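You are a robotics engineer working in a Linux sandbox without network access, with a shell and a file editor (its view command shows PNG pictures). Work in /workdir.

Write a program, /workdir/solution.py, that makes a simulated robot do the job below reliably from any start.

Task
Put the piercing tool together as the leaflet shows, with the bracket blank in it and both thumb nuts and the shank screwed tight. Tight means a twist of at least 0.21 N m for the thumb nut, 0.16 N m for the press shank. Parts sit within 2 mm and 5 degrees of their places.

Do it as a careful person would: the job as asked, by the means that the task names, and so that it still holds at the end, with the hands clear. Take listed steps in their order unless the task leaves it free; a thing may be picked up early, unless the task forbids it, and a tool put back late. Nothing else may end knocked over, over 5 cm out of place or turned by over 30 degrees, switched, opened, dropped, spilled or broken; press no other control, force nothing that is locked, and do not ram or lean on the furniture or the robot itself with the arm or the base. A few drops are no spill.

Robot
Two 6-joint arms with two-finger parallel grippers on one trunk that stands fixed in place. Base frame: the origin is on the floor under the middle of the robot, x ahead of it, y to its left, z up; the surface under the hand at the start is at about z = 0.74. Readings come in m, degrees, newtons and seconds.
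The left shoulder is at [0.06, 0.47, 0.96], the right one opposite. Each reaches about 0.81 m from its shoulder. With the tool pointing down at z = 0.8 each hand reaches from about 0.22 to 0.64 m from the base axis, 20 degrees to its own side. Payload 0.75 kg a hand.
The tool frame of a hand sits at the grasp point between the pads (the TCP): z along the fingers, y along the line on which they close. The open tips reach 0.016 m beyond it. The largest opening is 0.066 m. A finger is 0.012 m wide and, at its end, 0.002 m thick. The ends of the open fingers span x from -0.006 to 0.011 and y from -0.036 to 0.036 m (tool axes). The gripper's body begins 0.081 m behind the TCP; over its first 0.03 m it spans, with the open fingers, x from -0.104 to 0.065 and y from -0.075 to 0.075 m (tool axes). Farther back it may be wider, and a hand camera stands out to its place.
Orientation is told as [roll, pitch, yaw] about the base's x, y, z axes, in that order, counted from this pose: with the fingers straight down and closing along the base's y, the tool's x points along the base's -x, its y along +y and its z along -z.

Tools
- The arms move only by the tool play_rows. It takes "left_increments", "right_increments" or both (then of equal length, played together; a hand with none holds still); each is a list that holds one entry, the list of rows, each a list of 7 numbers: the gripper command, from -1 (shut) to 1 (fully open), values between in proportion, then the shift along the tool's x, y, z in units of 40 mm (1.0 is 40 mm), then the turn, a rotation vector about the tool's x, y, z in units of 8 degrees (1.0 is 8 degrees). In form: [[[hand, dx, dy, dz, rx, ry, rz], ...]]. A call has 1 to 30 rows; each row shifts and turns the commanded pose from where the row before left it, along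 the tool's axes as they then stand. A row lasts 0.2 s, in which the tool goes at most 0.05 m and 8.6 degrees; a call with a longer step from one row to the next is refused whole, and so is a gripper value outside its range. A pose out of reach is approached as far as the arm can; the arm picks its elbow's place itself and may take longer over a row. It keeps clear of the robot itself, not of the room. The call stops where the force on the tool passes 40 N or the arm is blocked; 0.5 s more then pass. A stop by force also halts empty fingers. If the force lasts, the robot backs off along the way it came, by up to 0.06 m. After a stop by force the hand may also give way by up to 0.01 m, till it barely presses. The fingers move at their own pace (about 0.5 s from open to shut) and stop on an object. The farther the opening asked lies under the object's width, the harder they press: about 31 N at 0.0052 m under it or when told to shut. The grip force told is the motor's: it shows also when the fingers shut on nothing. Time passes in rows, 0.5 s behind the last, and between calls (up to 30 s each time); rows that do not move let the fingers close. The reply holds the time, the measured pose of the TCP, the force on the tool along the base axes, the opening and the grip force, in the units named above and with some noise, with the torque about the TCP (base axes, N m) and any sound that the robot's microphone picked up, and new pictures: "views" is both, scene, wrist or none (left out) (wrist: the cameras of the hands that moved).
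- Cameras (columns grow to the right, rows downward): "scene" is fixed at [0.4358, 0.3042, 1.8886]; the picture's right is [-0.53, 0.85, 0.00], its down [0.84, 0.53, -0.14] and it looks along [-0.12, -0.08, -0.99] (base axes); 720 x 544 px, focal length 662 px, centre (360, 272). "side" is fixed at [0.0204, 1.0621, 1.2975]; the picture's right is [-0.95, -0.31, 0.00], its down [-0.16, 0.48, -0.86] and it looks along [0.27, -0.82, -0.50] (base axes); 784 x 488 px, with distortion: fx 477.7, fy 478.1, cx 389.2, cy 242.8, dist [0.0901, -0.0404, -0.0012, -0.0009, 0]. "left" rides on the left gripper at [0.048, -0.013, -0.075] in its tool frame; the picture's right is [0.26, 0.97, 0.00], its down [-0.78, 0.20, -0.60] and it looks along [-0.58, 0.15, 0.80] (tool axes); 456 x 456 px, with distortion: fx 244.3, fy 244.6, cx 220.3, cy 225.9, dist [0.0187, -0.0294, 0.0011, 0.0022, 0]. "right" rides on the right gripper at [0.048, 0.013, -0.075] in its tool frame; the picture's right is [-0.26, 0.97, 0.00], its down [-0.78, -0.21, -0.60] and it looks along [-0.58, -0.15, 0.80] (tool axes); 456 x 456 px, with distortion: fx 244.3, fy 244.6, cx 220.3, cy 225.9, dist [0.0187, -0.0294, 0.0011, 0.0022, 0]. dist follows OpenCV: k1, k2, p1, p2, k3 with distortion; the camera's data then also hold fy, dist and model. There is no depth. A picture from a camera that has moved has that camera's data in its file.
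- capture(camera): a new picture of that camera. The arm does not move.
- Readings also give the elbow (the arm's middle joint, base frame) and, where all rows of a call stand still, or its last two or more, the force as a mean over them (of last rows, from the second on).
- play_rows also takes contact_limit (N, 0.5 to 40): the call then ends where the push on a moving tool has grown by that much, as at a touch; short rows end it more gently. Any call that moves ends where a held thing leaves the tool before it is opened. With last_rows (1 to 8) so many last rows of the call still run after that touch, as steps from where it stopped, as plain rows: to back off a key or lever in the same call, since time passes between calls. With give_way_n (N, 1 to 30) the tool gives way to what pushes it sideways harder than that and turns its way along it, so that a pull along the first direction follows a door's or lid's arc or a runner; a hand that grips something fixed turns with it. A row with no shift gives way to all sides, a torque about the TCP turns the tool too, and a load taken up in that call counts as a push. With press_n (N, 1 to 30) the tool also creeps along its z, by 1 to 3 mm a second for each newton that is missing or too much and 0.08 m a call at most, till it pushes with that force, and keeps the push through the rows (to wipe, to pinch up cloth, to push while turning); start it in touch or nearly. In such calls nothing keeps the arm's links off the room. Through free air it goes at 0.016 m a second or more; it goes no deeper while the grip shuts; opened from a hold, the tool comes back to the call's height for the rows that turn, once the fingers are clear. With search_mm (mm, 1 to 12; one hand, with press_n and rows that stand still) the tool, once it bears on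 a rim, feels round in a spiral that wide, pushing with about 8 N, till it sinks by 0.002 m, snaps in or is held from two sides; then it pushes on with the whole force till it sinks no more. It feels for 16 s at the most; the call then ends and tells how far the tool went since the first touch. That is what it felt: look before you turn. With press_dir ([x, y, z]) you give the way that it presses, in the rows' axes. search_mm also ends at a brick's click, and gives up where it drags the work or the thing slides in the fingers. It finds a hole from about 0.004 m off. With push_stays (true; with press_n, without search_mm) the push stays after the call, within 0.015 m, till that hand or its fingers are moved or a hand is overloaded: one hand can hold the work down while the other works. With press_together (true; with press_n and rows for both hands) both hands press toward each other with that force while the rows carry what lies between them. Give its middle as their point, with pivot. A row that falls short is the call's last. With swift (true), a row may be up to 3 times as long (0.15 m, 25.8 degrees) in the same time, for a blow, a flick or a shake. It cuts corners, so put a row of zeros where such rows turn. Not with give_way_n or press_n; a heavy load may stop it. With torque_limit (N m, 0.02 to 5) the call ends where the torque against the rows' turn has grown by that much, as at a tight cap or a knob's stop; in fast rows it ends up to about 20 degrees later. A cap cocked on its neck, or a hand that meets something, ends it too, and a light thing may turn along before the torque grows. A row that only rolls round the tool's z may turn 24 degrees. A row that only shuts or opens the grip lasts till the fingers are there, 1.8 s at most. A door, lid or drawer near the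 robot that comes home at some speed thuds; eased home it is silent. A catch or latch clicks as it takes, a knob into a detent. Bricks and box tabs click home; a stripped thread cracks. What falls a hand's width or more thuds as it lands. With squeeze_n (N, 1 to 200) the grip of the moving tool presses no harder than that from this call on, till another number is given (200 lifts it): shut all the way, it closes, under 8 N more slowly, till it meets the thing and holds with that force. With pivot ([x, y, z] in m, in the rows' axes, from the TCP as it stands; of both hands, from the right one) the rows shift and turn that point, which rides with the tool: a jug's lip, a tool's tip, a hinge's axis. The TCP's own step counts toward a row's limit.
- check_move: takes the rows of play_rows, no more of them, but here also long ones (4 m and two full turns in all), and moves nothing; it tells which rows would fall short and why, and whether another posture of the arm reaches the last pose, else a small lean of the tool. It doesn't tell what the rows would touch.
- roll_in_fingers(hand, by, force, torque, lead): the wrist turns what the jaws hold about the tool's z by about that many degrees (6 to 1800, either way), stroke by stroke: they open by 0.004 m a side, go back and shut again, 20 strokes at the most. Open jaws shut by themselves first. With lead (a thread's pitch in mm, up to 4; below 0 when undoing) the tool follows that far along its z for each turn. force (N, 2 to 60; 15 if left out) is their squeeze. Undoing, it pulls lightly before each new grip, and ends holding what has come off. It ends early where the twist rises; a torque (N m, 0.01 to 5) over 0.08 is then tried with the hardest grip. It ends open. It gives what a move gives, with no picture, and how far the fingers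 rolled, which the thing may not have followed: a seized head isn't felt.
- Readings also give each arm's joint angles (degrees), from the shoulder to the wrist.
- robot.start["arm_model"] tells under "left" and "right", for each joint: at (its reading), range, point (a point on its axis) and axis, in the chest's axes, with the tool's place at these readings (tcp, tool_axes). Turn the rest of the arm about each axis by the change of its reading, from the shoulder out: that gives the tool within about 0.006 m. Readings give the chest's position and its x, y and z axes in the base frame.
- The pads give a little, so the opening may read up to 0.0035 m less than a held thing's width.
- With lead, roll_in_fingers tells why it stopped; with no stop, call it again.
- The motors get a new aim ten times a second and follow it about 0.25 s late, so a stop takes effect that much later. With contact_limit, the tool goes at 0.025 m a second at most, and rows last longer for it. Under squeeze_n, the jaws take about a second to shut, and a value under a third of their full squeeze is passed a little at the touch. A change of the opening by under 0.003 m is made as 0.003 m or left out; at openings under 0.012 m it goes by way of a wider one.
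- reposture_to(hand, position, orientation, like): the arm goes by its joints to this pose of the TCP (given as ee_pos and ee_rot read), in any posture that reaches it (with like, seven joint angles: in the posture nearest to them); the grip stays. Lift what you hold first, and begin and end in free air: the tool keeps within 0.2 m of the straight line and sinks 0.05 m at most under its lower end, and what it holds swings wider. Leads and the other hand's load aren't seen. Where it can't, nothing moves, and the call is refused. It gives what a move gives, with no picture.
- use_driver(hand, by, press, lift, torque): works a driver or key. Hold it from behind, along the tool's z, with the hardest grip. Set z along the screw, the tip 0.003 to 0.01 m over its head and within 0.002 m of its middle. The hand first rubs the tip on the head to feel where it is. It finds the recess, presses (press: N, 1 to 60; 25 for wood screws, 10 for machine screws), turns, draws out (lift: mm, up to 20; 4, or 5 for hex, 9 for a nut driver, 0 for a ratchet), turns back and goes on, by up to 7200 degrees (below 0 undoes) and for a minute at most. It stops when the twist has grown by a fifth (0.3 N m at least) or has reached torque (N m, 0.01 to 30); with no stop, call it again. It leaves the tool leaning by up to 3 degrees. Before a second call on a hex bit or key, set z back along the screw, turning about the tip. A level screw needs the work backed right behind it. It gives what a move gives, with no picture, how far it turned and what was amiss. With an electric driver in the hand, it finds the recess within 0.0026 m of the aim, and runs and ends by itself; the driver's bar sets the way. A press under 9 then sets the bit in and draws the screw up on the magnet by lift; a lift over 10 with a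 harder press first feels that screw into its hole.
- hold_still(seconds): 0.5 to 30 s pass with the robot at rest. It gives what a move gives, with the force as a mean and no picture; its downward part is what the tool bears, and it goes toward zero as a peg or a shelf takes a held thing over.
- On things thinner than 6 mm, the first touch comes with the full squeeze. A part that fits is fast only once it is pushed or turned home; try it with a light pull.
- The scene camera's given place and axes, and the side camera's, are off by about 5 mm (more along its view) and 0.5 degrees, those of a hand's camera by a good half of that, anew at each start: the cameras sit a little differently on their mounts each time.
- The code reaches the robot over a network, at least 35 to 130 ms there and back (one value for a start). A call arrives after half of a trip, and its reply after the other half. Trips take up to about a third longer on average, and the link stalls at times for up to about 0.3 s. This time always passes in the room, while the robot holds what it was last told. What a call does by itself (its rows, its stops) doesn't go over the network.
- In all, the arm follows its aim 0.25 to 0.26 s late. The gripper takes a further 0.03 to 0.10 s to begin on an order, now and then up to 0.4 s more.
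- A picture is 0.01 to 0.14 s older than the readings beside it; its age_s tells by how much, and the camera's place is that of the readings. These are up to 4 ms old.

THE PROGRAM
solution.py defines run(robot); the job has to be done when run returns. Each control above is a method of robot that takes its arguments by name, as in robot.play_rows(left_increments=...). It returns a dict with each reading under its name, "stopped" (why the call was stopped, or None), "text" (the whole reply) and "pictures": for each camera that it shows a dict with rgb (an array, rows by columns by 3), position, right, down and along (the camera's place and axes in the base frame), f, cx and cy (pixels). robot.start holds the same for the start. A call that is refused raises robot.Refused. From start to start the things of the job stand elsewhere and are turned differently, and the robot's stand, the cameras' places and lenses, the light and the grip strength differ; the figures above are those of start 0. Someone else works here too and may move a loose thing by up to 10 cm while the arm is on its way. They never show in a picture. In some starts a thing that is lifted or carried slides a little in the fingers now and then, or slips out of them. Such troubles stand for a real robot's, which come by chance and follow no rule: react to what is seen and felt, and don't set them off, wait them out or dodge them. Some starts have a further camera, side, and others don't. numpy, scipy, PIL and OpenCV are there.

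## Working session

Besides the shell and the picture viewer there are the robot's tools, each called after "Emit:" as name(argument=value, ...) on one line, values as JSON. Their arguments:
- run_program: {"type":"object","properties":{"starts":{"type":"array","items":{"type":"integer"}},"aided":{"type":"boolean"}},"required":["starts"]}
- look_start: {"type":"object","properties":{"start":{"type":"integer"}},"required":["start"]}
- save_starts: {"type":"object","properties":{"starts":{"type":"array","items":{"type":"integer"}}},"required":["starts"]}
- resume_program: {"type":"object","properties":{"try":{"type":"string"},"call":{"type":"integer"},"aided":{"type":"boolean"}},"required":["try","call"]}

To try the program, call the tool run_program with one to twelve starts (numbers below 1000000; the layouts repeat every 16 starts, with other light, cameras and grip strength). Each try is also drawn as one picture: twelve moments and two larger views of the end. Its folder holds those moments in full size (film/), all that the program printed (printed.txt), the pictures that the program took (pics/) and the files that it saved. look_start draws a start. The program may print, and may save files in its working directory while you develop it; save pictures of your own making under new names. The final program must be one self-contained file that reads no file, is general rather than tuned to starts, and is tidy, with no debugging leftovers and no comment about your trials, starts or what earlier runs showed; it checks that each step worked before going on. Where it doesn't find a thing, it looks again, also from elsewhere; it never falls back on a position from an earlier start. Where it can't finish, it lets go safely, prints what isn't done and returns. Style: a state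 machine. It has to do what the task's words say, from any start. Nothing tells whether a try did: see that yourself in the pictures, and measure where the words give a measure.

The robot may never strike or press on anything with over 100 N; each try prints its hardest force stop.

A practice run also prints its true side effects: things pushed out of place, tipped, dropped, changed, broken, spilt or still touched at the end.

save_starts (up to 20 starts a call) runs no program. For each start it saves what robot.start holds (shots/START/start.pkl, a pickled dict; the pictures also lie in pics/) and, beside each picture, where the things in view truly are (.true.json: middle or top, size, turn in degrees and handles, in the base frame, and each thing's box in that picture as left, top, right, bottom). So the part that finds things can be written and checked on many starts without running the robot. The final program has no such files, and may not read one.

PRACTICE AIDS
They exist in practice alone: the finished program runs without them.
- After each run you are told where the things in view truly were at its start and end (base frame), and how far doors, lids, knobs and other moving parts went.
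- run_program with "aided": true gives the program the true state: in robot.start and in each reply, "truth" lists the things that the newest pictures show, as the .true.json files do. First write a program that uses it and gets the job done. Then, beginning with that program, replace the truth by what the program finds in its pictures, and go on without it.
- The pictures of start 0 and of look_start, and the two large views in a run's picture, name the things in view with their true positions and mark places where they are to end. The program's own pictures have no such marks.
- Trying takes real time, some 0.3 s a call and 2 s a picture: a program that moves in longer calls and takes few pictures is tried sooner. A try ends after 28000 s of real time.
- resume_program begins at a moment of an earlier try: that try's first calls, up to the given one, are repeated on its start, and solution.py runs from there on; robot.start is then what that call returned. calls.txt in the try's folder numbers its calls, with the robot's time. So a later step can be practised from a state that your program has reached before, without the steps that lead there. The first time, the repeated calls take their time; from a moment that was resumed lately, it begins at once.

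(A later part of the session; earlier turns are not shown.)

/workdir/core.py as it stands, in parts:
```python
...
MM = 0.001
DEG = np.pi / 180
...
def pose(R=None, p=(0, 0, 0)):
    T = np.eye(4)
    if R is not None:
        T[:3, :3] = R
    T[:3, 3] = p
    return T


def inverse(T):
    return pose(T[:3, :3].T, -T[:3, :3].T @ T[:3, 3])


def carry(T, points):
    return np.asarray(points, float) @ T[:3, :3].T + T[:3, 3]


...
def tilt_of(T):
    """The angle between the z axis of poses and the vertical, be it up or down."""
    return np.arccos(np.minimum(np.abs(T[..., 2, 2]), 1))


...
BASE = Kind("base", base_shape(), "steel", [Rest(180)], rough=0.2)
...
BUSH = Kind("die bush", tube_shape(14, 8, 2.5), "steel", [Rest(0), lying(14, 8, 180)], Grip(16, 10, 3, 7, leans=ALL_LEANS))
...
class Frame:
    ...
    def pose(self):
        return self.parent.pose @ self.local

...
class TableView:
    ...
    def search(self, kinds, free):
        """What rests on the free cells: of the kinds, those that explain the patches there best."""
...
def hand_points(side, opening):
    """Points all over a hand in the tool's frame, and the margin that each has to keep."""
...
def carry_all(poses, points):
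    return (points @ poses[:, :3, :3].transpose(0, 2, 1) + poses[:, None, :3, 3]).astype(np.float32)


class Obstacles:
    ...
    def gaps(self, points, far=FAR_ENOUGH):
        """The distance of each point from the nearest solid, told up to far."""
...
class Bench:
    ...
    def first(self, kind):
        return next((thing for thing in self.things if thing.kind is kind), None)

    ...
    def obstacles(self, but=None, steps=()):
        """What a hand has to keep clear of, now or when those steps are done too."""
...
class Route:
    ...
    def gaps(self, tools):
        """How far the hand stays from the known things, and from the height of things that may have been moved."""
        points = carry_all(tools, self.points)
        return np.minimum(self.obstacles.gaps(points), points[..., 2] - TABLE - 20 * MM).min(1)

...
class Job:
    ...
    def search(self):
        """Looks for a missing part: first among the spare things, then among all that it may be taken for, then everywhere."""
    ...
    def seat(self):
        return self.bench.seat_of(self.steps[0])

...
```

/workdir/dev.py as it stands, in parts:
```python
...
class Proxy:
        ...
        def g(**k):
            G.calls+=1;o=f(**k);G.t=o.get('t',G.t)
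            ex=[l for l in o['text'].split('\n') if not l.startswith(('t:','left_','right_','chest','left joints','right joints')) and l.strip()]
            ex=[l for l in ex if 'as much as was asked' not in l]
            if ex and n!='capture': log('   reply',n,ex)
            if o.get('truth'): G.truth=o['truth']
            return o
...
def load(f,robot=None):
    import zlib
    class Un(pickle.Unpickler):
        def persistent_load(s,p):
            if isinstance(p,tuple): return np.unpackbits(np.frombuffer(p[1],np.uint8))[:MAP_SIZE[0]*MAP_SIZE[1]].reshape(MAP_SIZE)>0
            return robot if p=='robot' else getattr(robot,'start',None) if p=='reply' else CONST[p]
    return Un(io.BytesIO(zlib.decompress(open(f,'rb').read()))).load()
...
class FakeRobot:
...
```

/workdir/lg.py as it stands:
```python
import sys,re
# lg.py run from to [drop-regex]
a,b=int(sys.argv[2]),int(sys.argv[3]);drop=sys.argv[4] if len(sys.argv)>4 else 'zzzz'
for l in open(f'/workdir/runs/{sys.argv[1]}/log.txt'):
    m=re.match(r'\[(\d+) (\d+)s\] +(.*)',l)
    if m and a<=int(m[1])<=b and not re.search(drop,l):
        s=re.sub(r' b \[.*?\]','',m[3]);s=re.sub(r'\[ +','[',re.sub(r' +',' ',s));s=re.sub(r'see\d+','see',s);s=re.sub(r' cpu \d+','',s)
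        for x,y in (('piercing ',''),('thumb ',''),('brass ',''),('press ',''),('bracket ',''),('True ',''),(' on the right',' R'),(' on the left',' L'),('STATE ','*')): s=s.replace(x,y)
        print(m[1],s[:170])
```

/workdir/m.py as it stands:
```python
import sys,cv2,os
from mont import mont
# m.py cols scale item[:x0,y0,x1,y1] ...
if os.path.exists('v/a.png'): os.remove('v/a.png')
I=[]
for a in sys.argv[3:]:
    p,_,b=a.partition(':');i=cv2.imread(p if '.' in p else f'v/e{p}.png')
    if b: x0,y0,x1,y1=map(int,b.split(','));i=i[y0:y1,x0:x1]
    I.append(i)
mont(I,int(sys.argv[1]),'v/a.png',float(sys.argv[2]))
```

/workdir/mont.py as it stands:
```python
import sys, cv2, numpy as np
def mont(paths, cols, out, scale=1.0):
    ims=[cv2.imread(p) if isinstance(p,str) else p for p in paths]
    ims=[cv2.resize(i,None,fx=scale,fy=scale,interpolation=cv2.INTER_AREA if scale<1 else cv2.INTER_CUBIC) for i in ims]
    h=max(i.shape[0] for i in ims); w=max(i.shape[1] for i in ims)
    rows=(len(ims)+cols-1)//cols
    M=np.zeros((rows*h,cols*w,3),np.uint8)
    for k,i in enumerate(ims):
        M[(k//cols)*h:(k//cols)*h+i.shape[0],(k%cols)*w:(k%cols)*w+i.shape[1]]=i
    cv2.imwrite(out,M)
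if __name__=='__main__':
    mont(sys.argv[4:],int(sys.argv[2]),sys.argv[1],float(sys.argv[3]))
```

View /workdir/v/a.png

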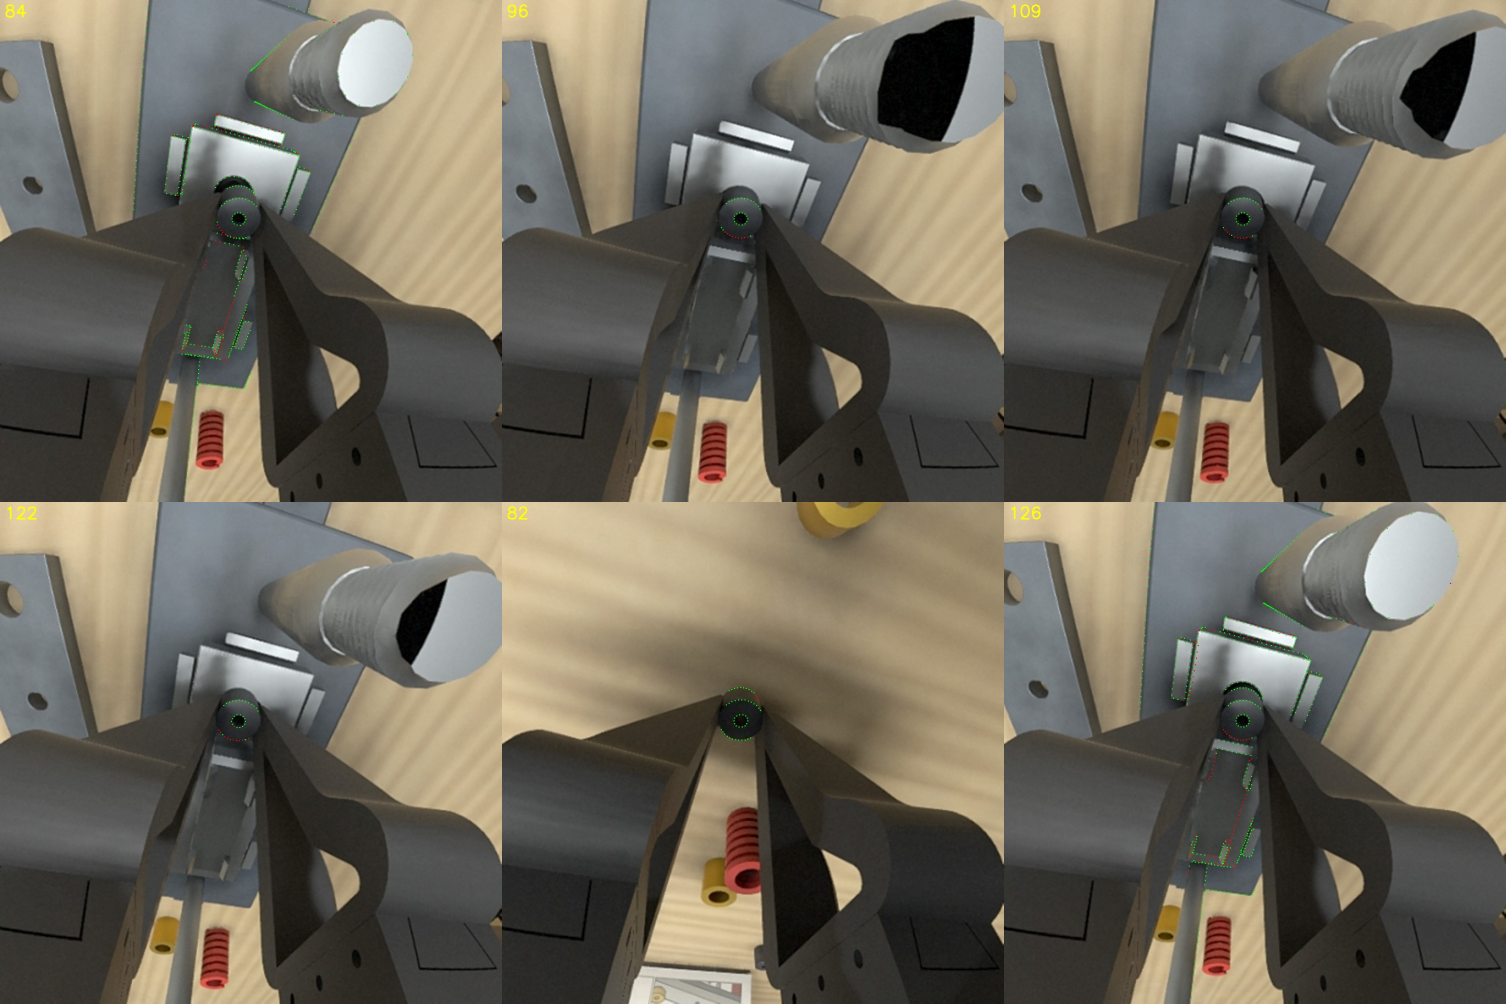

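```bash
cd /workdir && cat src/s55_clear.py src/s42_body.py src/s65_plan.py
```

```text
# ------------------------------------------------------------------ keeping clear of things

FAR_ENOUGH = 30 * MM


def lattice(first, second, *counts):
    """Points all through the solid between two rectangles."""
    u, v, w = (grid.reshape(-1, 1) for grid in np.meshgrid(*[np.linspace(0, 1, n) for n in counts]))
    a, b, c, d = first[:, None] * (1 - w) + second[:, None] * w
    return ((a * (1 - u) + b * u) * (1 - v) + (d * (1 - u) + c * u) * v) * MM


def hand_points(side, opening):
    """Points all over a hand in the tool's frame, and the margin that each has to keep."""
    y, camera = opening / MM / 2, -13 if side == "left" else 13
    fingers, body = [], []
    for s in (1, -1):
        knuckle = rectangle(-20, 18, s * (y + 4.9), s * (y + 25.3), -35)
        fingers.append(lattice(rectangle(-1.9, 8.4, s * y, s * (y + 2.5), 16.5), knuckle, 3, 2, 10))
        body.append(lattice(rectangle(-26, 28, s * (y + 9), s * (y + 28), -48),
                            rectangle(-28, 15, s * (y + 9), s * (y + 32), -75), 4, 2, 3))
    for (x0, x1, y0, y1, z0, z1), counts in (((-28, 30, -75, 75, -81, -81), (5, 11, 1)),
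                                             ((38, 65, camera - 10, camera + 10, -68, -90), (3, 3, 2)),
                                             ((-108, -60, -22, 22, -96, -134), (4, 4, 2)),
                                             ((-38, 30, -35, 35, -110, -230), (2, 3, 5))):
        body.append(lattice(rectangle(x0, x1, y0, y1, z0), rectangle(x0, x1, y0, y1, z1), *counts))
    fingers, body = np.vstack(fingers), np.vstack(body)
    return np.vstack([fingers, body]), np.concatenate([np.zeros(len(fingers)), np.full(len(body), 3 * MM)])


def part_points(shape):
    return np.vstack([shape.corners, shape.points[::4]])


def carry_all(poses, points):
    return (points @ poses[:, :3, :3].transpose(0, 2, 1) + poses[:, None, :3, 3]).astype(np.float32)


class Obstacles:
    """Solids, each continued straight down to the table: what is clear of them can be reached from above."""

    def __init__(self, bodies):
        self.groups = []
        for shape, T, margin in bodies:
            solids = []
            for corners, _ in shape.solids:
                tops = carry(T, corners)
                planes = ConvexHull(np.vstack([tops, tops * [1, 1, 0]])).equations
                solids.append((np.unique(planes.round(6), axis=0) - [0, 0, 0, margin]).astype(np.float32))
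            corners = carry(T, shape.corners)
            self.groups.append(((corners.min(0) - margin) * [1, 1, 0], corners.max(0) + margin, solids))

    def gaps(self, points, far=FAR_ENOUGH):
        """The distance of each point from the nearest solid, told up to far."""
        flat = points.reshape(-1, 3)
        gaps, least, most = np.full(len(flat), far, np.float32), flat.min(0) - far, flat.max(0) + far
        x, y, z = np.ascontiguousarray(flat.T)
        for low, high, solids in self.groups:
            if (low < most).all() and (high > least).all():
                near = np.nonzero((z < high[2] + far) & (x > low[0] - far) & (x < high[0] + far)
                                  & (y > low[1] - far) & (y < high[1] + far))[0]
                close = flat[near].T
                gaps[near] = np.min([gaps[near]] + [(planes[:, :3] @ close + planes[:, 3:]).max(0) for planes in solids], 0)
        return gaps.reshape(points.shape[:-1])

    def crowding(self, side, opening, tools):
        """What it costs to have the hand at each of the poses: infinity where it would touch something."""
        points, margins = hand_points(side, opening)
        points = carry_all(tools, points)
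        gaps = self.gaps(points, 12 * MM)
        closeness = np.maximum(1 - (gaps - margins) / (8 * MM), 0) ** 2
        over_table = (points[..., 2] - TABLE - 2.5 * margins).min(1)
        return np.where((gaps.min(1) < 0.5 * MM) | (over_table < 0.3 * MM), np.inf, 2 * closeness.max(1) ** 2 + 0.1 * closeness.sum(1))


# ------------------------------------------------------------------ the robot's own body (mm)

TRUNK = Shape(50).box(-330, 168, -640, 640, 775, 835)
HAND_BODY = Shape(50).box(-104, 65, -75, 75, -111, -81).box(-130, 45, -45, 45, -215, -111)


def arm_shape(side, q):
    """Rough solids round the links of an arm, in the base frame."""
    T, points, _ = chain(side, q)
    shape, cube = Shape(), 45 * (np.indices((2, 2, 2)).reshape(3, -1).T * 2 - 1)
    for a, b in ((points[0] - 0.1 * UP, points[0]), points[1:3], points[2:4]):
        shape.solid(np.vstack([a / MM + cube, b / MM + cube]))
    for corners, _ in HAND_BODY.solids + finger_shape(WIDEST).solids:
        shape.solid(carry(T, corners) / MM)
    return shape


# ------------------------------------------------------------------ planning how a part gets to its seat

LOOK_RISE, HOVER = 45 * MM, 8 * MM
COST_OF_A_STOP, STEEPEST = 4.0, 56 * DEG


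def spins(kind, upright):
    """The turns about its own axis that leave a part as it is, and its y axis level."""
    angles = np.arange(0, 360, 15) if kind.round and upright else [0] if kind.period > np.pi else [0, 180]
    return np.array([pose(rot_z(angle * DEG)) for angle in angles])


def skewed(tools, point, angle):
    """The tool poses, turned about the vertical through that point of theirs."""
    turned = pose(rot_z(angle)) @ tools
    turned[..., :3, 3] += (tools - turned)[..., :3, :] @ [*point, 1]
    return turned


def posture_costs(side, tools, rise, payload=0.0):
    """What it costs the arm to be at the tool poses and to rise from there."""
    q = joints_for(side, tools)
    cost = strain(q) + strain(joints_for(side, raised(tools, rise)))
    cost += 3 * np.clip(shoulder_load(q, payload) - LIFTING_LIMIT + 0.7, 0, None) ** 2
    slant = np.arccos(np.clip(-tools[..., 2, 2], -1, 1))
    cost += (slant / (32 * DEG)) ** 2 + (np.maximum(slant - STEEPEST, 0) / (1.5 * DEG)) ** 2
    return np.where(slant > STEEPEST + 8 * DEG, np.inf, cost)


def holding_costs(side, tools, rise, payload, obstacles, opening):
    cost = posture_costs(side, tools, rise, payload)
    possible = np.isfinite(cost)
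    if possible.any():
        cost[possible] += obstacles.crowding(side, opening, tools[possible])
    return cost


def aiming_costs(side, tools):
    """An arm that is stretched out is unsteady, and a camera that looks flat misjudges how far away things are."""
    bend = joints_for(side, tools)[..., 2] - ELBOW_STRAIGHT
    steepness = np.maximum(-tools[..., 2, :3] @ [-0.5, 0, 0.87], 0.3)
    return 0.25 / np.sin(np.clip(bend, 5 * DEG, 90 * DEG)) ** 2 + 0.5 * (1 / steepness ** 2 - 1)


class Leg:
    """One carry: the hand takes the part, turned by spin, at a grasp of the grip; to its seat, or to a stop (rest, place) on the table."""

    def __init__(self, thing, hand, spin, skew, grip, grasp, stop, cost):
        self.thing, self.hand, self.spin, self.skew, self.grip, self.grasp = thing, hand, spin, skew, grip, grasp
        self.stop, self.cost = stop, cost
        self.origin = thing.rest, thing.place

    @property
    def tool(self):
        """The tool's pose on the part where that lies."""
        return skewed(self.thing.pose @ self.spin @ self.grasp, self.grip.pad, self.skew)

    @property
    def pivoted(self):
        """Whether the part has turned so far in the fingers that it needs a new grip."""
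        return length(between(self.thing.local @ self.grasp, np.eye(4))[3:]) > 12 * DEG

    @property
    def hold(self):
        """The tool's pose on the part when that rests on the table, which lays a pivoted part flat again."""
        return self.grasp if self.pivoted else inverse(self.thing.local)


class Planner:
    """Finds the cheapest way of a loose part to a step's seat, if need be with stops on the table for a new grip.

    The earlier steps are those that are still to be done before this one. A hold is a hand with one grasp.
    """

    def __init__(self, bench, thing, step, failures=(), earlier=()):
        self.bench, self.thing, self.step, self.kind, self.failures = bench, thing, step, thing.kind, failures
        self.obstacles = bench.obstacles(thing)
        self.later_obstacles = bench.obstacles(thing, earlier) if earlier else self.obstacles

    def table_costs(self, side, tools, grip, obstacles=None):
        return holding_costs(side, tools, LOOK_RISE, self.kind.weight, obstacles or self.obstacles, grip.to_take)

    def _spins(self, rest):
        return spins(self.kind, rest is self.kind.rests[0])

    def _for_each_hold(self, costs_of, grips=None):
        return np.concatenate([costs_of(side, grip) for side in SIDES for grip in grips or self.kind.grips])

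    def seat_costs(self, side, grasps):
        """For each grasp and each turn of the part on its seat."""
        step = self.step
        tools = raised(self.bench.seat_of(step) @ spins(self.kind, True) @ grasps[:, None], step.drop)
        rise = step.entry + HOVER - step.drop
        cost = holding_costs(side, tools, rise, self.kind.weight, self.later_obstacles, self.kind.grip.to_let_go)
        cost += aiming_costs(side, raised(tools, step.entry - step.drop))
        if self.kind.round:  # looking along the base, the camera cannot tell how far along it the hand is
            cost += 1.5 * (tools[..., :3, 0] @ self.bench.first(BASE).pose[:3, 0]) ** 2
        if step.torque:
            cost = sum(np.roll(cost, spins_on, 1) for spins_on in (-2, 0, 2)) / 3
            cost += 4 * (tilt_of(tools) > 1 * DEG) + (joints_for(side, tools)[..., 5] + np.pi) / (2 * np.pi)
        return cost + (tilt_of(tools) / (32 * DEG)) ** 2

    def _ways_to_take(self):
        """The part's spins as it lies, each also with the hand askew, which the shutting fingers then set right."""
        skews = (0, 14 * DEG, -14 * DEG) if self.thing.rest.period and self.kind.weight < 2 else (0,)
        return [(spin, skew) for skew in skews for spin in self._spins(self.thing.rest)]

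    def _taking_costs(self, obstacles, grips=None):
        """For each hold and each way to take the part."""
        def costs_of(side, grip):
            tools = np.stack([skewed(self.thing.pose @ spin @ grip.tools, grip.pad, skew) for spin, skew in ways], 1)
            costs = self.table_costs(side, tools, grip, obstacles) + 3 * (grip is not self.kind.grip)
            costs += [4 * bool(skew) for _, skew in ways]
            for failed in self.failures:
                alike = np.einsum("...ij,ij->...", tools[..., :3, :3], failed[:3, :3]) > 1 + 2 * np.cos(20 * DEG)
                costs += 1.5 * (alike & (np.linalg.norm(tools[..., :3, 3] - failed[:3, 3], axis=-1) < 40 * MM))
            return costs

        ways = self._ways_to_take()
        return self._for_each_hold(costs_of, grips)

    def _stops(self):
        """The rests and places where the part has room on bare table, and what each costs."""
        clear = cv2.erode((self.bench.top & ~self.bench.unseen).astype(np.uint8), disc(24 * MM)) > 0
        strange = cv2.morphologyEx(self.bench.strange.astype(np.uint8), cv2.MORPH_OPEN, disc(4 * MM))
        clear &= cv2.dilate(strange, disc(14 * MM)) == 0
        spots = [(x, y) for x in np.arange(0.215, 0.56, 0.022) for y in np.arange(-0.2, 0.46, 0.022)]
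        stops, costs = [], []
        for rest in self.kind.rests[self.kind is PUNCH:2 if self.kind in (PUNCH, SHANK) else 1]:
            places = [(x, y, yaw) for x, y in spots for yaw in np.arange(0, rest.period + 1e-9, rest.period / 12 or 1)[:12]]
            points = carry_all(np.array([rest.at(*place) for place in places]), part_points(self.kind.shape)[::2])
            cells = np.round((points[..., :2] - MAP_CORNER) / CELL).astype(int)
            on_table = np.nonzero(clear[cells[..., 0], cells[..., 1]].all(1))[0]
            gaps = self.obstacles.gaps(points[on_table]).min(1) if len(on_table) else []
            for k, gap in zip(on_table, gaps):
                if gap > 6 * MM:
                    stops.append((rest, places[k]))
                    costs.append(COST_OF_A_STOP + 1.5 * (1 - gap / FAR_ENOUGH) ** 2)
        return stops, np.array(costs)

    def _holds_at(self, stops, costs_of):
        """What each hold costs at each of the stops, which have one rest."""
        poses = np.array([rest.at(*place) for rest, place in stops])[:, None] @ self._spins(stops[0][0])
        return self._for_each_hold(lambda side, grip: costs_of(side, poses @ grip.tools[:, None, None], grip).min(2)).T

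    def _by_way_of_stops(self, taking, seating, at_once):
        """The costs of finishing from each hold, and the first stop on the best way; None where that goes at once to the seat."""
        stops, stop_costs = self._stops()
        if not stops:
            return at_once, None
        groups = [[stop for stop in stops if stop[0] is rest] for rest in self.kind.rests]
        holds = np.vstack([self._holds_at(group, lambda side, tools, _: posture_costs(side, tools, LOOK_RISE, self.kind.weight))
                           for group in groups if group])
        checked = set()
        while True:
            finishing, choices = seating, []
            for straight in (seating, at_once):
                leaving = holds + finishing
                through = holds + (leaving.min(1) + stop_costs)[:, None]
                choices.append((np.where(through.min(0) < straight, through.argmin(0), -1), leaving))
                finishing = np.minimum(straight, through.min(0))
            hold, way = (taking + finishing).argmin(), []
            for first_stops, leaving in reversed(choices):
                if first_stops[hold] < 0:
                    break
                way.append(first_stops[hold])
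                hold = leaving[way[-1]].argmin()
            if checked.issuperset(way) or np.isinf((taking + finishing).min()):
                return finishing, stops[way[0]] if way else None
            for k in set(way) - checked:
                holds[k] = self._holds_at([stops[k]], functools.partial(self.table_costs, obstacles=self.later_obstacles))[0]
                checked.add(k)

    def way_out(self, leg):
        """A stop that is cheap to reach for the part in the hand; if there is none, the place where it was taken."""
        stops, costs = self._stops()
        for k, (rest, place) in enumerate(stops):
            costs[k] += posture_costs(leg.hand.side, rest.at(*place) @ self._spins(rest) @ leg.hold, LOOK_RISE, self.kind.weight).min()
        for k in np.argsort(costs)[:200]:
            if np.isfinite(self.stop_pose(leg, stops[k])[0]):
                return stops[k]
        return leg.origin

    def stop_pose(self, leg, stop):
        """What it costs to set down the held part at a stop, and the part's pose there."""
        rest, place = stop
        poses = rest.at(*place) @ self._spins(rest)
        costs = self.table_costs(leg.hand.side, raised(poses @ leg.hold, 3 * MM), leg.grip)
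        return costs.min(), poses[costs.argmin()]

    def _cheapest_leg(self, by_way, finishing, stop, grips):
        costs = by_way.min(1) + finishing
        best = costs.argmin()
        if np.isinf(costs[best]):
            return None
        hand, grip, grasp = [(hand, grip, grasp) for hand in self.bench.hands for grip in grips for grasp in grip.tools][best]
        return Leg(self.thing, hand, *self._ways_to_take()[by_way[best].argmin()], grip, grasp, stop, costs[best])

    def _first_leg(self, by_way, early):
        seating = self._for_each_hold(lambda side, grip: self.seat_costs(side, grip.tools).min(1) if grip is self.kind.grip
                                      else np.full(len(grip.tools), np.inf))
        taking, finishing, stop = by_way.min(1), seating + (np.inf if early else 0), None
        if (taking + finishing).min() > taking.min() + seating.min() + COST_OF_A_STOP:
            finishing, stop = self._by_way_of_stops(taking, seating, finishing)
        return self._cheapest_leg(by_way, finishing, stop, self.kind.grips)

    def first_leg(self):
        """The first carry of the cheapest way, else a grip by which to draw the part nearer; None if there is neither."""
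        leg, ends = self._first_leg(self._taking_costs(self.obstacles), False), [self.kind.ends]
        if leg is None and self.kind.ends:
            return self._cheapest_leg(self._taking_costs(self.obstacles, ends), 20.0, None, ends)
        return leg

    def early_leg(self):
        """A carry to a stop now, if the earlier steps would bar the way to the part where it lies; else None."""
        later = self._taking_costs(self.later_obstacles)
        if later.min() < 2.5:
            return None
        now = self._taking_costs(self.obstacles)
        if later.min() <= now.min() + 1.5:
            return None
        early, late = self._first_leg(now, True), self._first_leg(later, False)
        return early if early and (late is None or early.cost < late.cost - 1) else None
```

```bash
cd /workdir && cat > t_x.py <<'E'
from dev import *
import re
for run in sorted(glob.glob('runs/024_*'))+sorted(glob.glob('runs/023_*')):
    fs=sorted(glob.glob(run+'/w/c*_back_off.pk')+glob.glob(run+'/w/c*_release.pk'),key=lambda f:int(re.search(r'/c(\d+)',f)[1]))
    k=0;last=None
    for f in fs:
        if int(re.search(r'/c(\d+)',f)[1])>900: break
        job,name,n=load(f,FakeRobot())
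        if job.steps[0].kind is not BUSH: continue
        key=(len(job.steps),job.tries,name)
        k=k+1 if key==last else 0;last=key
        if k>1: continue
        h=job.leg.hand;b=job.bench;B=b.first(BASE).pose;st=job.steps[0]
        top=carry(inverse(h.pose)@B,np.array([np.sign(st.seat[0,3])*84,0,115.7])*MM)*1e3
        P,_=hand_points(h.side,h.opening);g=b.obstacles().gaps(carry_all(h.pose[None],P))[0];nf=120
        off=(inverse(job.seat)@job.leg.thing.pose)[:3,3]*1e3
        X=B[:3,:3].T@h.pose[:3,0]*np.sign(st.seat[0,3])
        print(run[5:],n,name[:4],h.side[0],'yaw %.0f tilt %.0f'%(np.arctan2(X[1],X[0])/DEG,tilt_of(h.pose)/DEG),'post',top.round(0),'gap f %.1f b %.1f'%(g[:nf].min()*1e3,g[nf:].min()*1e3),(P[nf:][g[nf:].argmin()]*1e3).round(),'bush',off)
E
python t_x.py
```

```text
024_start11 105 back l yaw -0 tilt 6 post [ 52.   2. -58.] gap f 1.0 b 9.5 [ 52.  -3. -68.] bush [2.  2.  9.7]
024_start11 123 rele l yaw 0 tilt 1 post [ 47.   1. -67.] gap f -0.1 b 3.2 [ 52.  -3. -68.] bush [0.6 0.1 8. ]
024_start11 158 back l yaw -179 tilt 15 post [-18.   3. -72.] gap f 3.3 b 7.8 [-26.  16. -48.] bush [-0.5  1.1 11.1]
024_start11 171 back l yaw -180 tilt 10 post [-26.   4. -74.] gap f 0.4 b 6.7 [-27.  16. -62.] bush [1.8 1.  9. ]
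024_start11 238 rele l yaw -180 tilt 6 post [-31.   1. -72.] gap f 0.3 b 9.1 [-28.   0. -81.] bush [-0.4  0.2  5.6]
024_start13 101 back l yaw -0 tilt 9 post [ 54.  -0. -57.] gap f 0.4 b 10.9 [ 52.  -3. -68.] bush [ 2.4 -0.3  9.6]
024_start13 115 back l yaw 0 tilt 9 post [ 54.   1. -57.] gap f 0.3 b 10.8 [ 52.  -3. -68.] bush [2.3 1.3 9.7]
024_start13 297 rele r yaw 180 tilt 10 post [-24.  -1. -74.] gap f 0.6 b 6.4 [-28.   0. -81.] bush [ 0.4 -0.4  6.2]
024_start13 422 back l yaw -180 tilt 6 post [-31.  -0. -69.] gap f 3.3 b 11.0 [-27.  16. -62.] bush [0.3 0.6 9.4]
024_start13 433 rele l yaw -180 tilt 5 post [-32.  -2. -71.] gap f 0.5 b 9.5 [-27. -16. -62.] bush [-1.1 -0.7  6.1]
024_start14 133 rele r yaw 180 tilt 10 post [-25.  -1. -74.] gap f 0.3 b 6.6 [-28.   0. -81.] bush [0.3 0.3 4.9]
024_start14 177 back l yaw -180 tilt 33 post [  5.   2. -74.] gap f 1.9 b 5.7 [  1.   0. -81.] bush [0.9 0.8 9.7]
024_start14 193 back l yaw -180 tilt 21 post [-11.   2. -72.] gap f 2.7 b 7.4 [-14.   0. -81.] bush [ 0.4  0.2 12.3]
024_start14 217 rele l yaw 180 tilt 26 post [ -1.  -0. -77.] gap f 1.4 b 4.8 [  1.   0. -81.] bush [-1.2  0.3  5.8]
024_start3 96 back l yaw -0 tilt 6 post [ 53.   1. -58.] gap f 0.7 b 9.4 [ 52.  -3. -68.] bush [ 0.1 -0.1  9.8]
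024_start3 109 back l yaw 0 tilt 6 post [ 52.   2. -58.] gap f 0.8 b 9.4 [ 52.  -3. -68.] bush [0.5 0.9 9.9]
024_start3 264 back l yaw -0 tilt 9 post [ 57.   0. -54.] gap f 0.7 b 12.5 [ 52.  -3. -68.] bush [ 0.3 -0.4  9.2]
024_start3 281 back l yaw -0 tilt 10 post [ 56.   1. -54.] gap f 1.6 b 13.1 [-108.    7.  -96.] bush [2.4 2.3 9.8]
024_start3 514 back l yaw -0 tilt 10 post [ 57.  -0. -54.] gap f 1.0 b 12.4 [-108.    7.  -96.] bush [ 3.   1.3 10.1]
024_start3 527 back l yaw 0 tilt 10 post [ 57.   1. -54.] gap f 1.1 b 12.8 [ 52.  -3. -68.] bush [ 2.3  1.8 10.1]
024_start3 680 back l yaw -0 tilt 10 post [ 57.   0. -54.] gap f 0.7 b 11.3 [-108.    7.  -96.] bush [ 2.3  1.1 10.6]
024_start3 695 back l yaw 0 tilt 10 post [ 57.   1. -55.] gap f 0.5 b 12.1 [ 52.  -3. -68.] bush [ 1.9  0.5 10.2]
024_start5 120 back l yaw -0 tilt 6 post [ 52.   2. -58.] gap f 0.9 b 9.5 [ 52.  -3. -68.] bush [1.4 1.1 9.8]
024_start5 134 back l yaw 0 tilt 5 post [ 51.   0. -59.] gap f 0.7 b 8.8 [ 52.  -3. -68.] bush [0.6 0.1 9.9]
024_start5 315 back l yaw -0 tilt 9 post [ 55.  -0. -55.] gap f 1.7 b 12.7 [ 52.  -3. -68.] bush [3.2 0.2 8.9]
024_start5 331 back l yaw 0 tilt 9 post [ 55.   1. -55.] gap f 1.7 b 12.8 [ 52.  -3. -68.] bush [2.7 1.9 9. ]
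024_start5 535 back l yaw -0 tilt 10 post [ 57.   1. -54.] gap f 0.7 b 11.6 [-108.    7.  -96.] bush [ 2.   1.2 10.1]
024_start5 548 back l yaw -0 tilt 10 post [ 58.   0. -55.] gap f 0.0 b 11.8 [ 52.  -3. -68.] bush [ 0.6 -0.1  9.6]
024_start5 688 rele l yaw 0 tilt 5 post [ 52.  -0. -63.] gap f -0.4 b 4.9 [ 52.  -3. -68.] bush [0.5 0.3 6.9]
024_start5 720 rele l yaw -180 tilt 6 post [-31.   1. -71.] gap f 1.3 b 10.1 [-28.   0. -81.] bush [-0.9 -0.6  6.8]
024_start6 97 back l yaw 0 tilt 10 post [ 56.   2. -55.] gap f 0.2 b 11.5 [-108.    7.  -96.] bush [ 2.7  1.1 10.4]
024_start6 109 back l yaw 0 tilt 10 post [ 56.   3. -54.] gap f 1.5 b 13.4 [ 52.  -3. -68.] bush [ 2.2  2.3 12. ]
024_start6 264 rele l yaw -0 tilt 2 post [ 49.  -1. -63.] gap f 0.6 b 5.1 [ 52.  -3. -68.] bush [ 1.  -0.3  7.6]
024_start6 317 back l yaw -0 tilt 25 post [  8.  -1. -72.] gap f 5.2 b 7.2 [ 16.   0. -81.] bush [ 1.1  1.6 10.2]
024_start6 329 back l yaw -0 tilt 25 post [  8.  -1. -72.] gap f 5.0 b 7.1 [ 16.   0. -81.] bush [ 1.1  1.6 10.2]
024_start6 510 rele l yaw 179 tilt 6 post [-30.  -0. -70.] gap f 1.9 b 10.7 [-28.   0. -81.] bush [-0.2 -0.3  7.3]
024_start7 130 back l yaw 0 tilt 6 post [ 52.   2. -58.] gap f 0.9 b 9.6 [ 52.  -3. -68.] bush [ 0.9  0.9 10.1]
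024_start7 139 back l yaw 0 tilt 6 post [ 53.   0. -59.] gap f 0.2 b 9.4 [ 52.  -3. -68.] bush [ 0.2  0.1 10.2]
024_start7 300 back l yaw 0 tilt 6 post [ 54.   1. -57.] gap f 0.6 b 10.4 [ 52.  -3. -68.] bush [ 0.6  0.9 10.6]
024_start7 314 rele l yaw -0 tilt 1 post [ 47.  -0. -66.] gap f 0.1 b 3.2 [ 52.  -3. -68.] bush [0.8 0.1 7.7]
024_start7 348 rele l yaw -180 tilt 5 post [-31.  -1. -71.] gap f 0.9 b 10.1 [-27. -16. -62.] bush [0.2 0.4 7.4]
024_start8 153 back l yaw -0 tilt 6 post [ 53.  -0. -59.] gap f -0.0 b 8.8 [ 52.  -3. -68.] bush [ 1.6 -0.5 10.6]
024_start8 177 back l yaw -0 tilt 2 post [ 49.  -0. -62.] gap f 0.7 b 6.5 [ 52.  -3. -68.] bush [ 2.2  0.1 11.4]
024_start8 308 back l yaw 0 tilt 10 post [ 56.   0. -54.] gap f 1.5 b 12.9 [-108.    7.  -96.] bush [ 3.3  1.4 10.2]
024_start8 326 back l yaw 0 tilt 5 post [ 52.  -2. -59.] gap f 1.0 b 9.3 [ 52.  -3. -68.] bush [ 1.1 -0.8 10.2]
024_start8 417 rele l yaw 0 tilt 5 post [ 51.  -0. -63.] gap f -0.3 b 5.4 [ 52.  -3. -68.] bush [1.9 0.4 7.4]
024_start8 490 rele l yaw -179 tilt 24 post [ -2.   1. -76.] gap f 0.5 b 5.4 [  1.   0. -81.] bush [-1.8  0.7  7.1]
024_start9 95 back l yaw -0 tilt 7 post [ 53.   1. -57.] gap f 0.6 b 10.7 [ 52.  -3. -68.] bush [ 1.7  1.3 10.8]
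024_start9 114 back l yaw -0 tilt 5 post [ 51.   1. -58.] gap f 0.8 b 9.8 [ 52.  -3. -68.] bush [ 1.6  1.3 10.8]
024_start9 276 back l yaw -0 tilt 10 post [ 56.   1. -55.] gap f 1.0 b 12.6 [ 52.  -3. -68.] bush [2.1 2.2 8.9]
024_start9 294 back l yaw -1 tilt 10 post [ 56.  -0. -54.] gap f 0.8 b 12.6 [-108.    7.  -96.] bush [2.  2.  9.1]
024_start9 325 rele l yaw -0 tilt 9 post [ 56.  -0. -56.] gap f 0.6 b 11.6 [ 52.  -3. -68.] bush [0.7 0.8 8.7]
024_start9 359 rele l yaw 180 tilt 10 post [-25.  -1. -73.] gap f 0.5 b 6.9 [-28.   0. -81.] bush [-0.5 -0.9  6.4]
023_start0 92 rele l yaw 180 tilt 6 post [-30.   0. -73.] gap f -0.9 b 8.0 [-28.   0. -81.] bush [ 0.3 -0.5  4.5]
023_start0 124 rele l yaw 180 tilt 6 post [-31.   1. -73.] gap f -1.2 b 8.4 [-28.   0. -81.] bush [-0.8 -1.   3.5]
023_start1 102 rele l yaw 180 tilt 7 post [-28.  -0. -73.] gap f -0.5 b 8.2 [-28.   0. -81.] bush [1.  1.  5.7]
023_start1 172 back l yaw 180 tilt 4 post [-34.   2. -71.] gap f -0.6 b 10.2 [-28.   0. -81.] bush [-0.1  0.3  6.8]
023_start1 187 back l yaw 180 tilt 8 post [-30.   2. -70.] gap f 2.6 b 9.8 [-27.  16. -62.] bush [0.7 0.8 8.5]
023_start1 223 rele l yaw 180 tilt 5 post [-32.   2. -72.] gap f -1.3 b 9.2 [-28.   0. -81.] bush [ 0.1 -0.4  5.6]
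023_start3 94 back l yaw 0 tilt 10 post [ 56.   1. -55.] gap f 0.2 b 11.6 [ 52.  -3. -68.] bush [ 1.2 -0.3  9.3]
023_start3 105 back l yaw 0 tilt 9 post [ 56.   2. -56.] gap f 0.2 b 11.4 [ 52.  -3. -68.] bush [0.8 0.2 9.4]
023_start3 259 back l yaw 1 tilt 7 post [ 55.   2. -55.] gap f 1.1 b 12.2 [ 52.  -3. -68.] bush [ 1.8  1.5 10.7]
023_start3 266 back l yaw 0 tilt 7 post [ 54.   2. -56.] gap f 1.7 b 12.2 [ 52.  -3. -68.] bush [ 2.2  3.1 10.3]
023_start3 340 rele l yaw 1 tilt 2 post [ 44.  -1. -68.] gap f 0.0 b 2.2 [ 38.  -3. -68.] bush [1.9 0.3 5.4]
023_start3 378 rele l yaw -179 tilt 7 post [-30.   1. -73.] gap f -0.6 b 8.3 [-28.   0. -81.] bush [0.1 1.4 4.6]
023_start4 88 rele l yaw 180 tilt 6 post [-29.  -0. -72.] gap f -0.1 b 8.7 [-28.   0. -81.] bush [ 0.4 -0.   5.3]
023_start4 121 rele l yaw 180 tilt 7 post [-29.   1. -72.] gap f -0.3 b 8.7 [-28.   0. -81.] bush [-1.2 -0.4  4.6]
023_start5 90 back l yaw -0 tilt 10 post [ 56.   2. -56.] gap f -0.1 b 11.4 [ 52.  -3. -68.] bush [2.3 1.4 9. ]
023_start5 100 back l yaw 0 tilt 9 post [ 56.   1. -56.] gap f -0.4 b 11.0 [ 52.  -3. -68.] bush [1.4 0.  8.7]
023_start5 269 back l yaw 1 tilt 10 post [ 57.   2. -55.] gap f -0.3 b 12.0 [ 52.  -3. -68.] bush [1.1 0.1 8.5]
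023_start5 283 back l yaw 0 tilt 9 post [ 56.   1. -55.] gap f -0.3 b 11.8 [ 52.  -3. -68.] bush [1.7 1.2 8.3]
023_start5 453 back l yaw 0 tilt 10 post [ 56.   2. -56.] gap f -0.3 b 10.8 [-108.    7.  -96.] bush [3.4 1.5 8.4]
023_start5 465 back l yaw 0 tilt 10 post [ 56.   1. -56.] gap f 0.0 b 11.0 [ 52.  -3. -68.] bush [3.6 1.2 8.4]
023_start5 630 rele l yaw 0 tilt 3 post [ 50.   1. -66.] gap f -0.3 b 2.1 [ 52.  -3. -68.] bush [0.7 0.1 3.8]
023_start5 670 back l yaw 0 tilt 5 post [ 52.  -1. -61.] gap f -0.3 b 7.4 [ 52.  -3. -68.] bush [-0.4  0.3  8.8]
023_start5 680 back l yaw 0 tilt 4 post [ 51.  -1. -61.] gap f -0.7 b 6.7 [ 52.  -3. -68.] bush [-0.   0.7  9. ]
023_start5 842 back l yaw -0 tilt 3 post [ 50.  -2. -62.] gap f -0.4 b 5.9 [ 52.  -3. -68.] bush [-1.5  1.2 10.1]
023_start5 855 back l yaw 0 tilt 7 post [ 54.  -1. -59.] gap f -0.5 b 8.6 [ 52.  -3. -68.] bush [-1.7  1.3  8.1]
023_start6 116 back l yaw 0 tilt 10 post [ 56.   3. -54.] gap f 0.8 b 12.8 [ 52.  -3. -68.] bush [ 0.8  1.4 11.4]
023_start6 125 back l yaw 0 tilt 10 post [ 56.   2. -56.] gap f -0.0 b 11.0 [ 52.  -3. -68.] bush [2.3 1.3 9.3]
023_start6 168 rele l yaw -0 tilt 3 post [ 50.   1. -66.] gap f -0.5 b 2.2 [ 52.  -3. -68.] bush [1.1 0.2 5.8]
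023_start6 240 back l yaw 180 tilt 3 post [-44.   0. -60.] gap f -1.3 b 17.2 [-26.  16. -48.] bush [ 0.8 -0.2 10.8]
023_start6 248 back l yaw 180 tilt 2 post [-43.  -1. -61.] gap f -0.7 b 16.7 [-26. -16. -48.] bush [ 0.7  0.7 10.5]
023_start6 409 back l yaw 180 tilt 2 post [-42.  -0. -61.] gap f -0.9 b 16.0 [-26. -16. -48.] bush [ 0.8  1.3 10.5]
023_start6 415 back l yaw 180 tilt 2 post [-42.   0. -61.] gap f -0.7 b 16.3 [-26. -16. -48.] bush [ 0.7  1.4 10.6]
023_start6 570 back l yaw 180 tilt 3 post [-43.   1. -59.] gap f -0.7 b 16.3 [-26.  16. -48.] bush [ 0.8  0.6 10.8]
023_start6 581 back l yaw 180 tilt 2 post [-43.   1. -60.] gap f -0.9 b 16.3 [-26.  16. -48.] bush [ 0.   0.1 10.6]
023_start6 735 back l yaw 180 tilt 1 post [-41.  -1. -60.] gap f -0.1 b 15.5 [-26. -16. -48.] bush [ 1.4  1.7 10.2]
023_start6 748 back l yaw 179 tilt 2 post [-42.  -0. -61.] gap f -0.5 b 15.8 [-26. -16. -48.] bush [0.9 2.3 9.8]
023_start6 891 back l yaw 180 tilt 3 post [-42.  -1. -60.] gap f -0.5 b 16.2 [-26. -16. -48.] bush [ 1.6  0.7 10.5]
023_start7 89 back l yaw -0 tilt 10 post [ 55.   2. -55.] gap f 0.4 b 11.9 [ 52.  -3. -68.] bush [2.5 0.9 9.3]
023_start7 101 back l yaw 0 tilt 10 post [ 56.   1. -55.] gap f -0.1 b 11.8 [ 52.  -3. -68.] bush [0.8 0.2 9.1]
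023_start7 269 rele l yaw -180 tilt 7 post [-29.  -1. -73.] gap f -0.8 b 8.2 [-28.   0. -81.] bush [0.1 0.5 6.1]
023_start7 303 back l yaw -180 tilt 9 post [-25.   1. -71.] gap f 1.0 b 9.3 [-28.   0. -81.] bush [0.1 0.7 7.1]
023_start7 313 rele l yaw -180 tilt 9 post [-25.   1. -73.] gap f -1.3 b 6.9 [-28.   0. -81.] bush [0.2 0.5 5. ]
023_start8 128 back l yaw 180 tilt 7 post [-28.  -1. -73.] gap f -0.7 b 8.2 [-28.   0. -81.] bush [0.6 0.5 6.7]
023_start8 144 back l yaw 179 tilt 7 post [-28.  -1. -73.] gap f -0.6 b 8.1 [-28.   0. -81.] bush [0.8 0.6 6.7]
023_start8 169 rele l yaw 179 tilt 7 post [-28.  -2. -73.] gap f -0.9 b 8.3 [-28.   0. -81.] bush [0.9 0.9 6.4]
023_start8 247 back l yaw 180 tilt 7 post [-33.   1. -68.] gap f 2.1 b 11.4 [-26.  16. -48.] bush [0.2 1.1 8.5]
023_start8 257 back l yaw 180 tilt 7 post [-33.   1. -68.] gap f 2.2 b 11.3 [-26.  16. -48.] bush [0.1 0.9 8.6]
023_start8 306 rele l yaw 180 tilt 5 post [-33.   1. -71.] gap f -0.1 b 10.2 [-28.   0. -81.] bush [-1.4  0.3  4.6]
```

```bash
cd /workdir && python lg.py 024_start6 296 332 'survey|see (base|die pl)'; python m.py 3 0.55 runs/024_start6/w/o317.jpg runs/024_start6/w/o329.jpg runs/024_start14/w/o177.jpg runs/024_start14/w/o193.jpg runs/024_start11/w/o158.jpg runs/024_start13/w/o422.jpg
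```

```text
296 see base 0.99 n127 d0.7 [-0.2 -0.6 0.2 -0. 0. 0. ]
296 see die bush 0.90 n221 d2.5 [1.3 -1.4 -1.7 -0.6 -0.3 0. ]
296 see wooden block 0.87 n309 d1.6 [-0.3 -1. 0.6 0.2 0.3 -0.2]
297 grip l 25.0 -> 24.6 0.0 
298 move l 19.3 off [0.7 2.3 0.2 0.3 0.4 0.3] F [-5.2 6.9 0.9] 
299 move l 2.4 off [1.4 0.5 0.8 -0.1 0.1 0.2] F [1.9 -0.9 -0.1] 
300 move l 10.1 off [0.4 0.3 0.3 -0.3 0.1 0.2] F [0.4 0.5 1.8] 
301 move l 10.2 off [0.5 -0.5 3.2 -0.3 0. 0.4] F [0.7 -0.5 1.1] 
302 move l 4.7 off [0. -0.1 2.4 -0.1 0.2 0.4] F [1. 0.2 1.8] 
303 move l 3.9 off [-0.6 0.4 1.5 0. 0.3 0.4] F [-1.8 0.8 1.1] 
304 see die bush 0.75 n263 d1.3 [-0.3 0.1 0.9 0.1 0.1 0. ]
305 grip l 0.0 -> 14.6 29.2 
305 *lift die bush L
306 move l 16.0 off [-3.1 1.7 -5.8 0.5 0.8 -0.3] F [2.8 -2.4 -2.1] 
307 see die bush 0.93 n159 d2.2 JUMP [-2.3 0.7 3. -0.5 -1.5 0.2]
307 *bring die bush L
308 move l 188.3 off [1.6 1.2 2.6 0.5 -0.3 0.4] F [1.3 0. 1.1] 
308 *line_up die bush L
309 see base 0.87 n1911 d1.7 [-1. -0.1 -0.2 0.3 0.3 -0.1]
309 see die plate 0.71 n474 d1.8 [-0.1 0. 0.5 -0.1 0. -0.1]
309 see die bush 0.64 n85 d0.9 [0.9 -0.1 -1.9 0. -0.1 0. ]
310 move l 7.8 off [0.1 0.2 0.2 0.1 0. 0.2] F [-1.1 1.1 1.4] 
311 see base 0.78 n1882 d1.6 [0. -0.3 -0.2 -0.2 -0. 0. ]
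311 see die plate 0.70 n566 d1.0 [0. -0.2 0. -0.1 0.1 0.1]
311 see die bush 0.77 n127 d0.7 [-0.1 0. 0.4 0.4 0. -0.2]
311 *insert die bush L
312 move l 2.9 off [0.6 1.4 0.1 0.3 0.2 0.3] F [2.4 -0.9 -0.7] 
313 move l 3.6 off [0.1 0.2 1.8 0. -0.1 0.1] F [-0.3 0. 0. ] 
314 move l 4.0 off [0.3 -0.4 2.9 -0.1 -0.1 0.2] F [-2.3 0.9 4.4] 
315 move l 4.4 off [0.8 -0.7 4.4 -0.3 -0.1 0.3] F [-1.1 1.1 5.4] 
316 move l 6.0 off [1.4 -1.1 6. -0.4 -0.3 0.2] F [-2.2 1.6 7. ] 
317 see die bush 0.76 n89 d0.7 [0.9 -0. -1.4 0.2 0.6 -0.1]
317 *back_off die bush L
317 touch die bush -1.5
318 move l 7.0 off [0.6 0.2 0.4 0. -0.4 -0.4] F [1.8 -1.1 -2. ] 
318 *line_up die bush L
319 see base 0.74 n1925 d1.3 [-0.2 0.2 0.6 0. 0. -0.1]
319 see die plate 0.68 n518 d1.4 [-0.1 -0. 0.4 -0. -0. -0.2]
319 see die bush 0.71 n98 d0.5 [0.3 -0. -0.4 0.3 0.3 -0.1]
320 move l 3.1 off [-0.5 2.2 -1.6 0. 0.1 0.1] F [3. -1.2 -1. ] 
321 move l 2.6 off [0.1 0.2 2.1 0.1 -0.1 -0.1] F [-3.5 3.2 0.6] 
322 move l 2.1 off [-0.2 0.9 -1.4 0.4 0.2 0.2] F [-2.9 1.7 0.8] 
323 move l 1.5 off [2. -0.7 1.7 0. -0.2 0.2] F [-3.1 1.7 -0.5] 
324 move l 2.7 off [-0.3 0.9 -1.3 0.2 0.3 0.4] F [4. -2.7 -2.4] 
324 *insert die bush L
325 move l 3.2 off [1.3 -0.3 2.4 -0.1 -0.2 0.6] F [-0.3 -0.2 0. ] 
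326 move l 5.6 off [0.7 0. 2.4 0. -0. 0.5] F [-1. 0.6 1.8] 
327 move l 3.9 off [1.2 -0.6 3.8 -0.2 -0.2 0.6] F [-1. 0.9 5.2] 
328 move l 5.5 off [1.4 -1. 5.3 -0.4 -0.3 0.3] F [-0.7 2.4 6.2] 
329 see die bush 0.73 n88 d0.4 [0.7 -0. -0.9 0.1 0.7 -0.1]
329 *back_off die bush L
329 touch die bush -1.5
330 move l 7.0 off [-0.7 0. 1.3 -0. 0.1 -0.1] F [0.9 -1.1 -1.7] 
330 *line_up die bush L
331 see base 0.75 n1928 d1.5 [-0.3 -0.1 0.7 0. 0.1 0. ]
331 see die plate 0.62 n602 d1.0 [0. -0. 0.3 -0. 0. 0.1]
331 see die bush 0.73 n129 d0.8 [-0.4 -0.1 0.7 0.5 -0.4 -0.2]
332 move l 3.3 off [-1.8 0.2 -1.2 0. 0.1 -0. ] F [3.2 -1. -0.6] 
```

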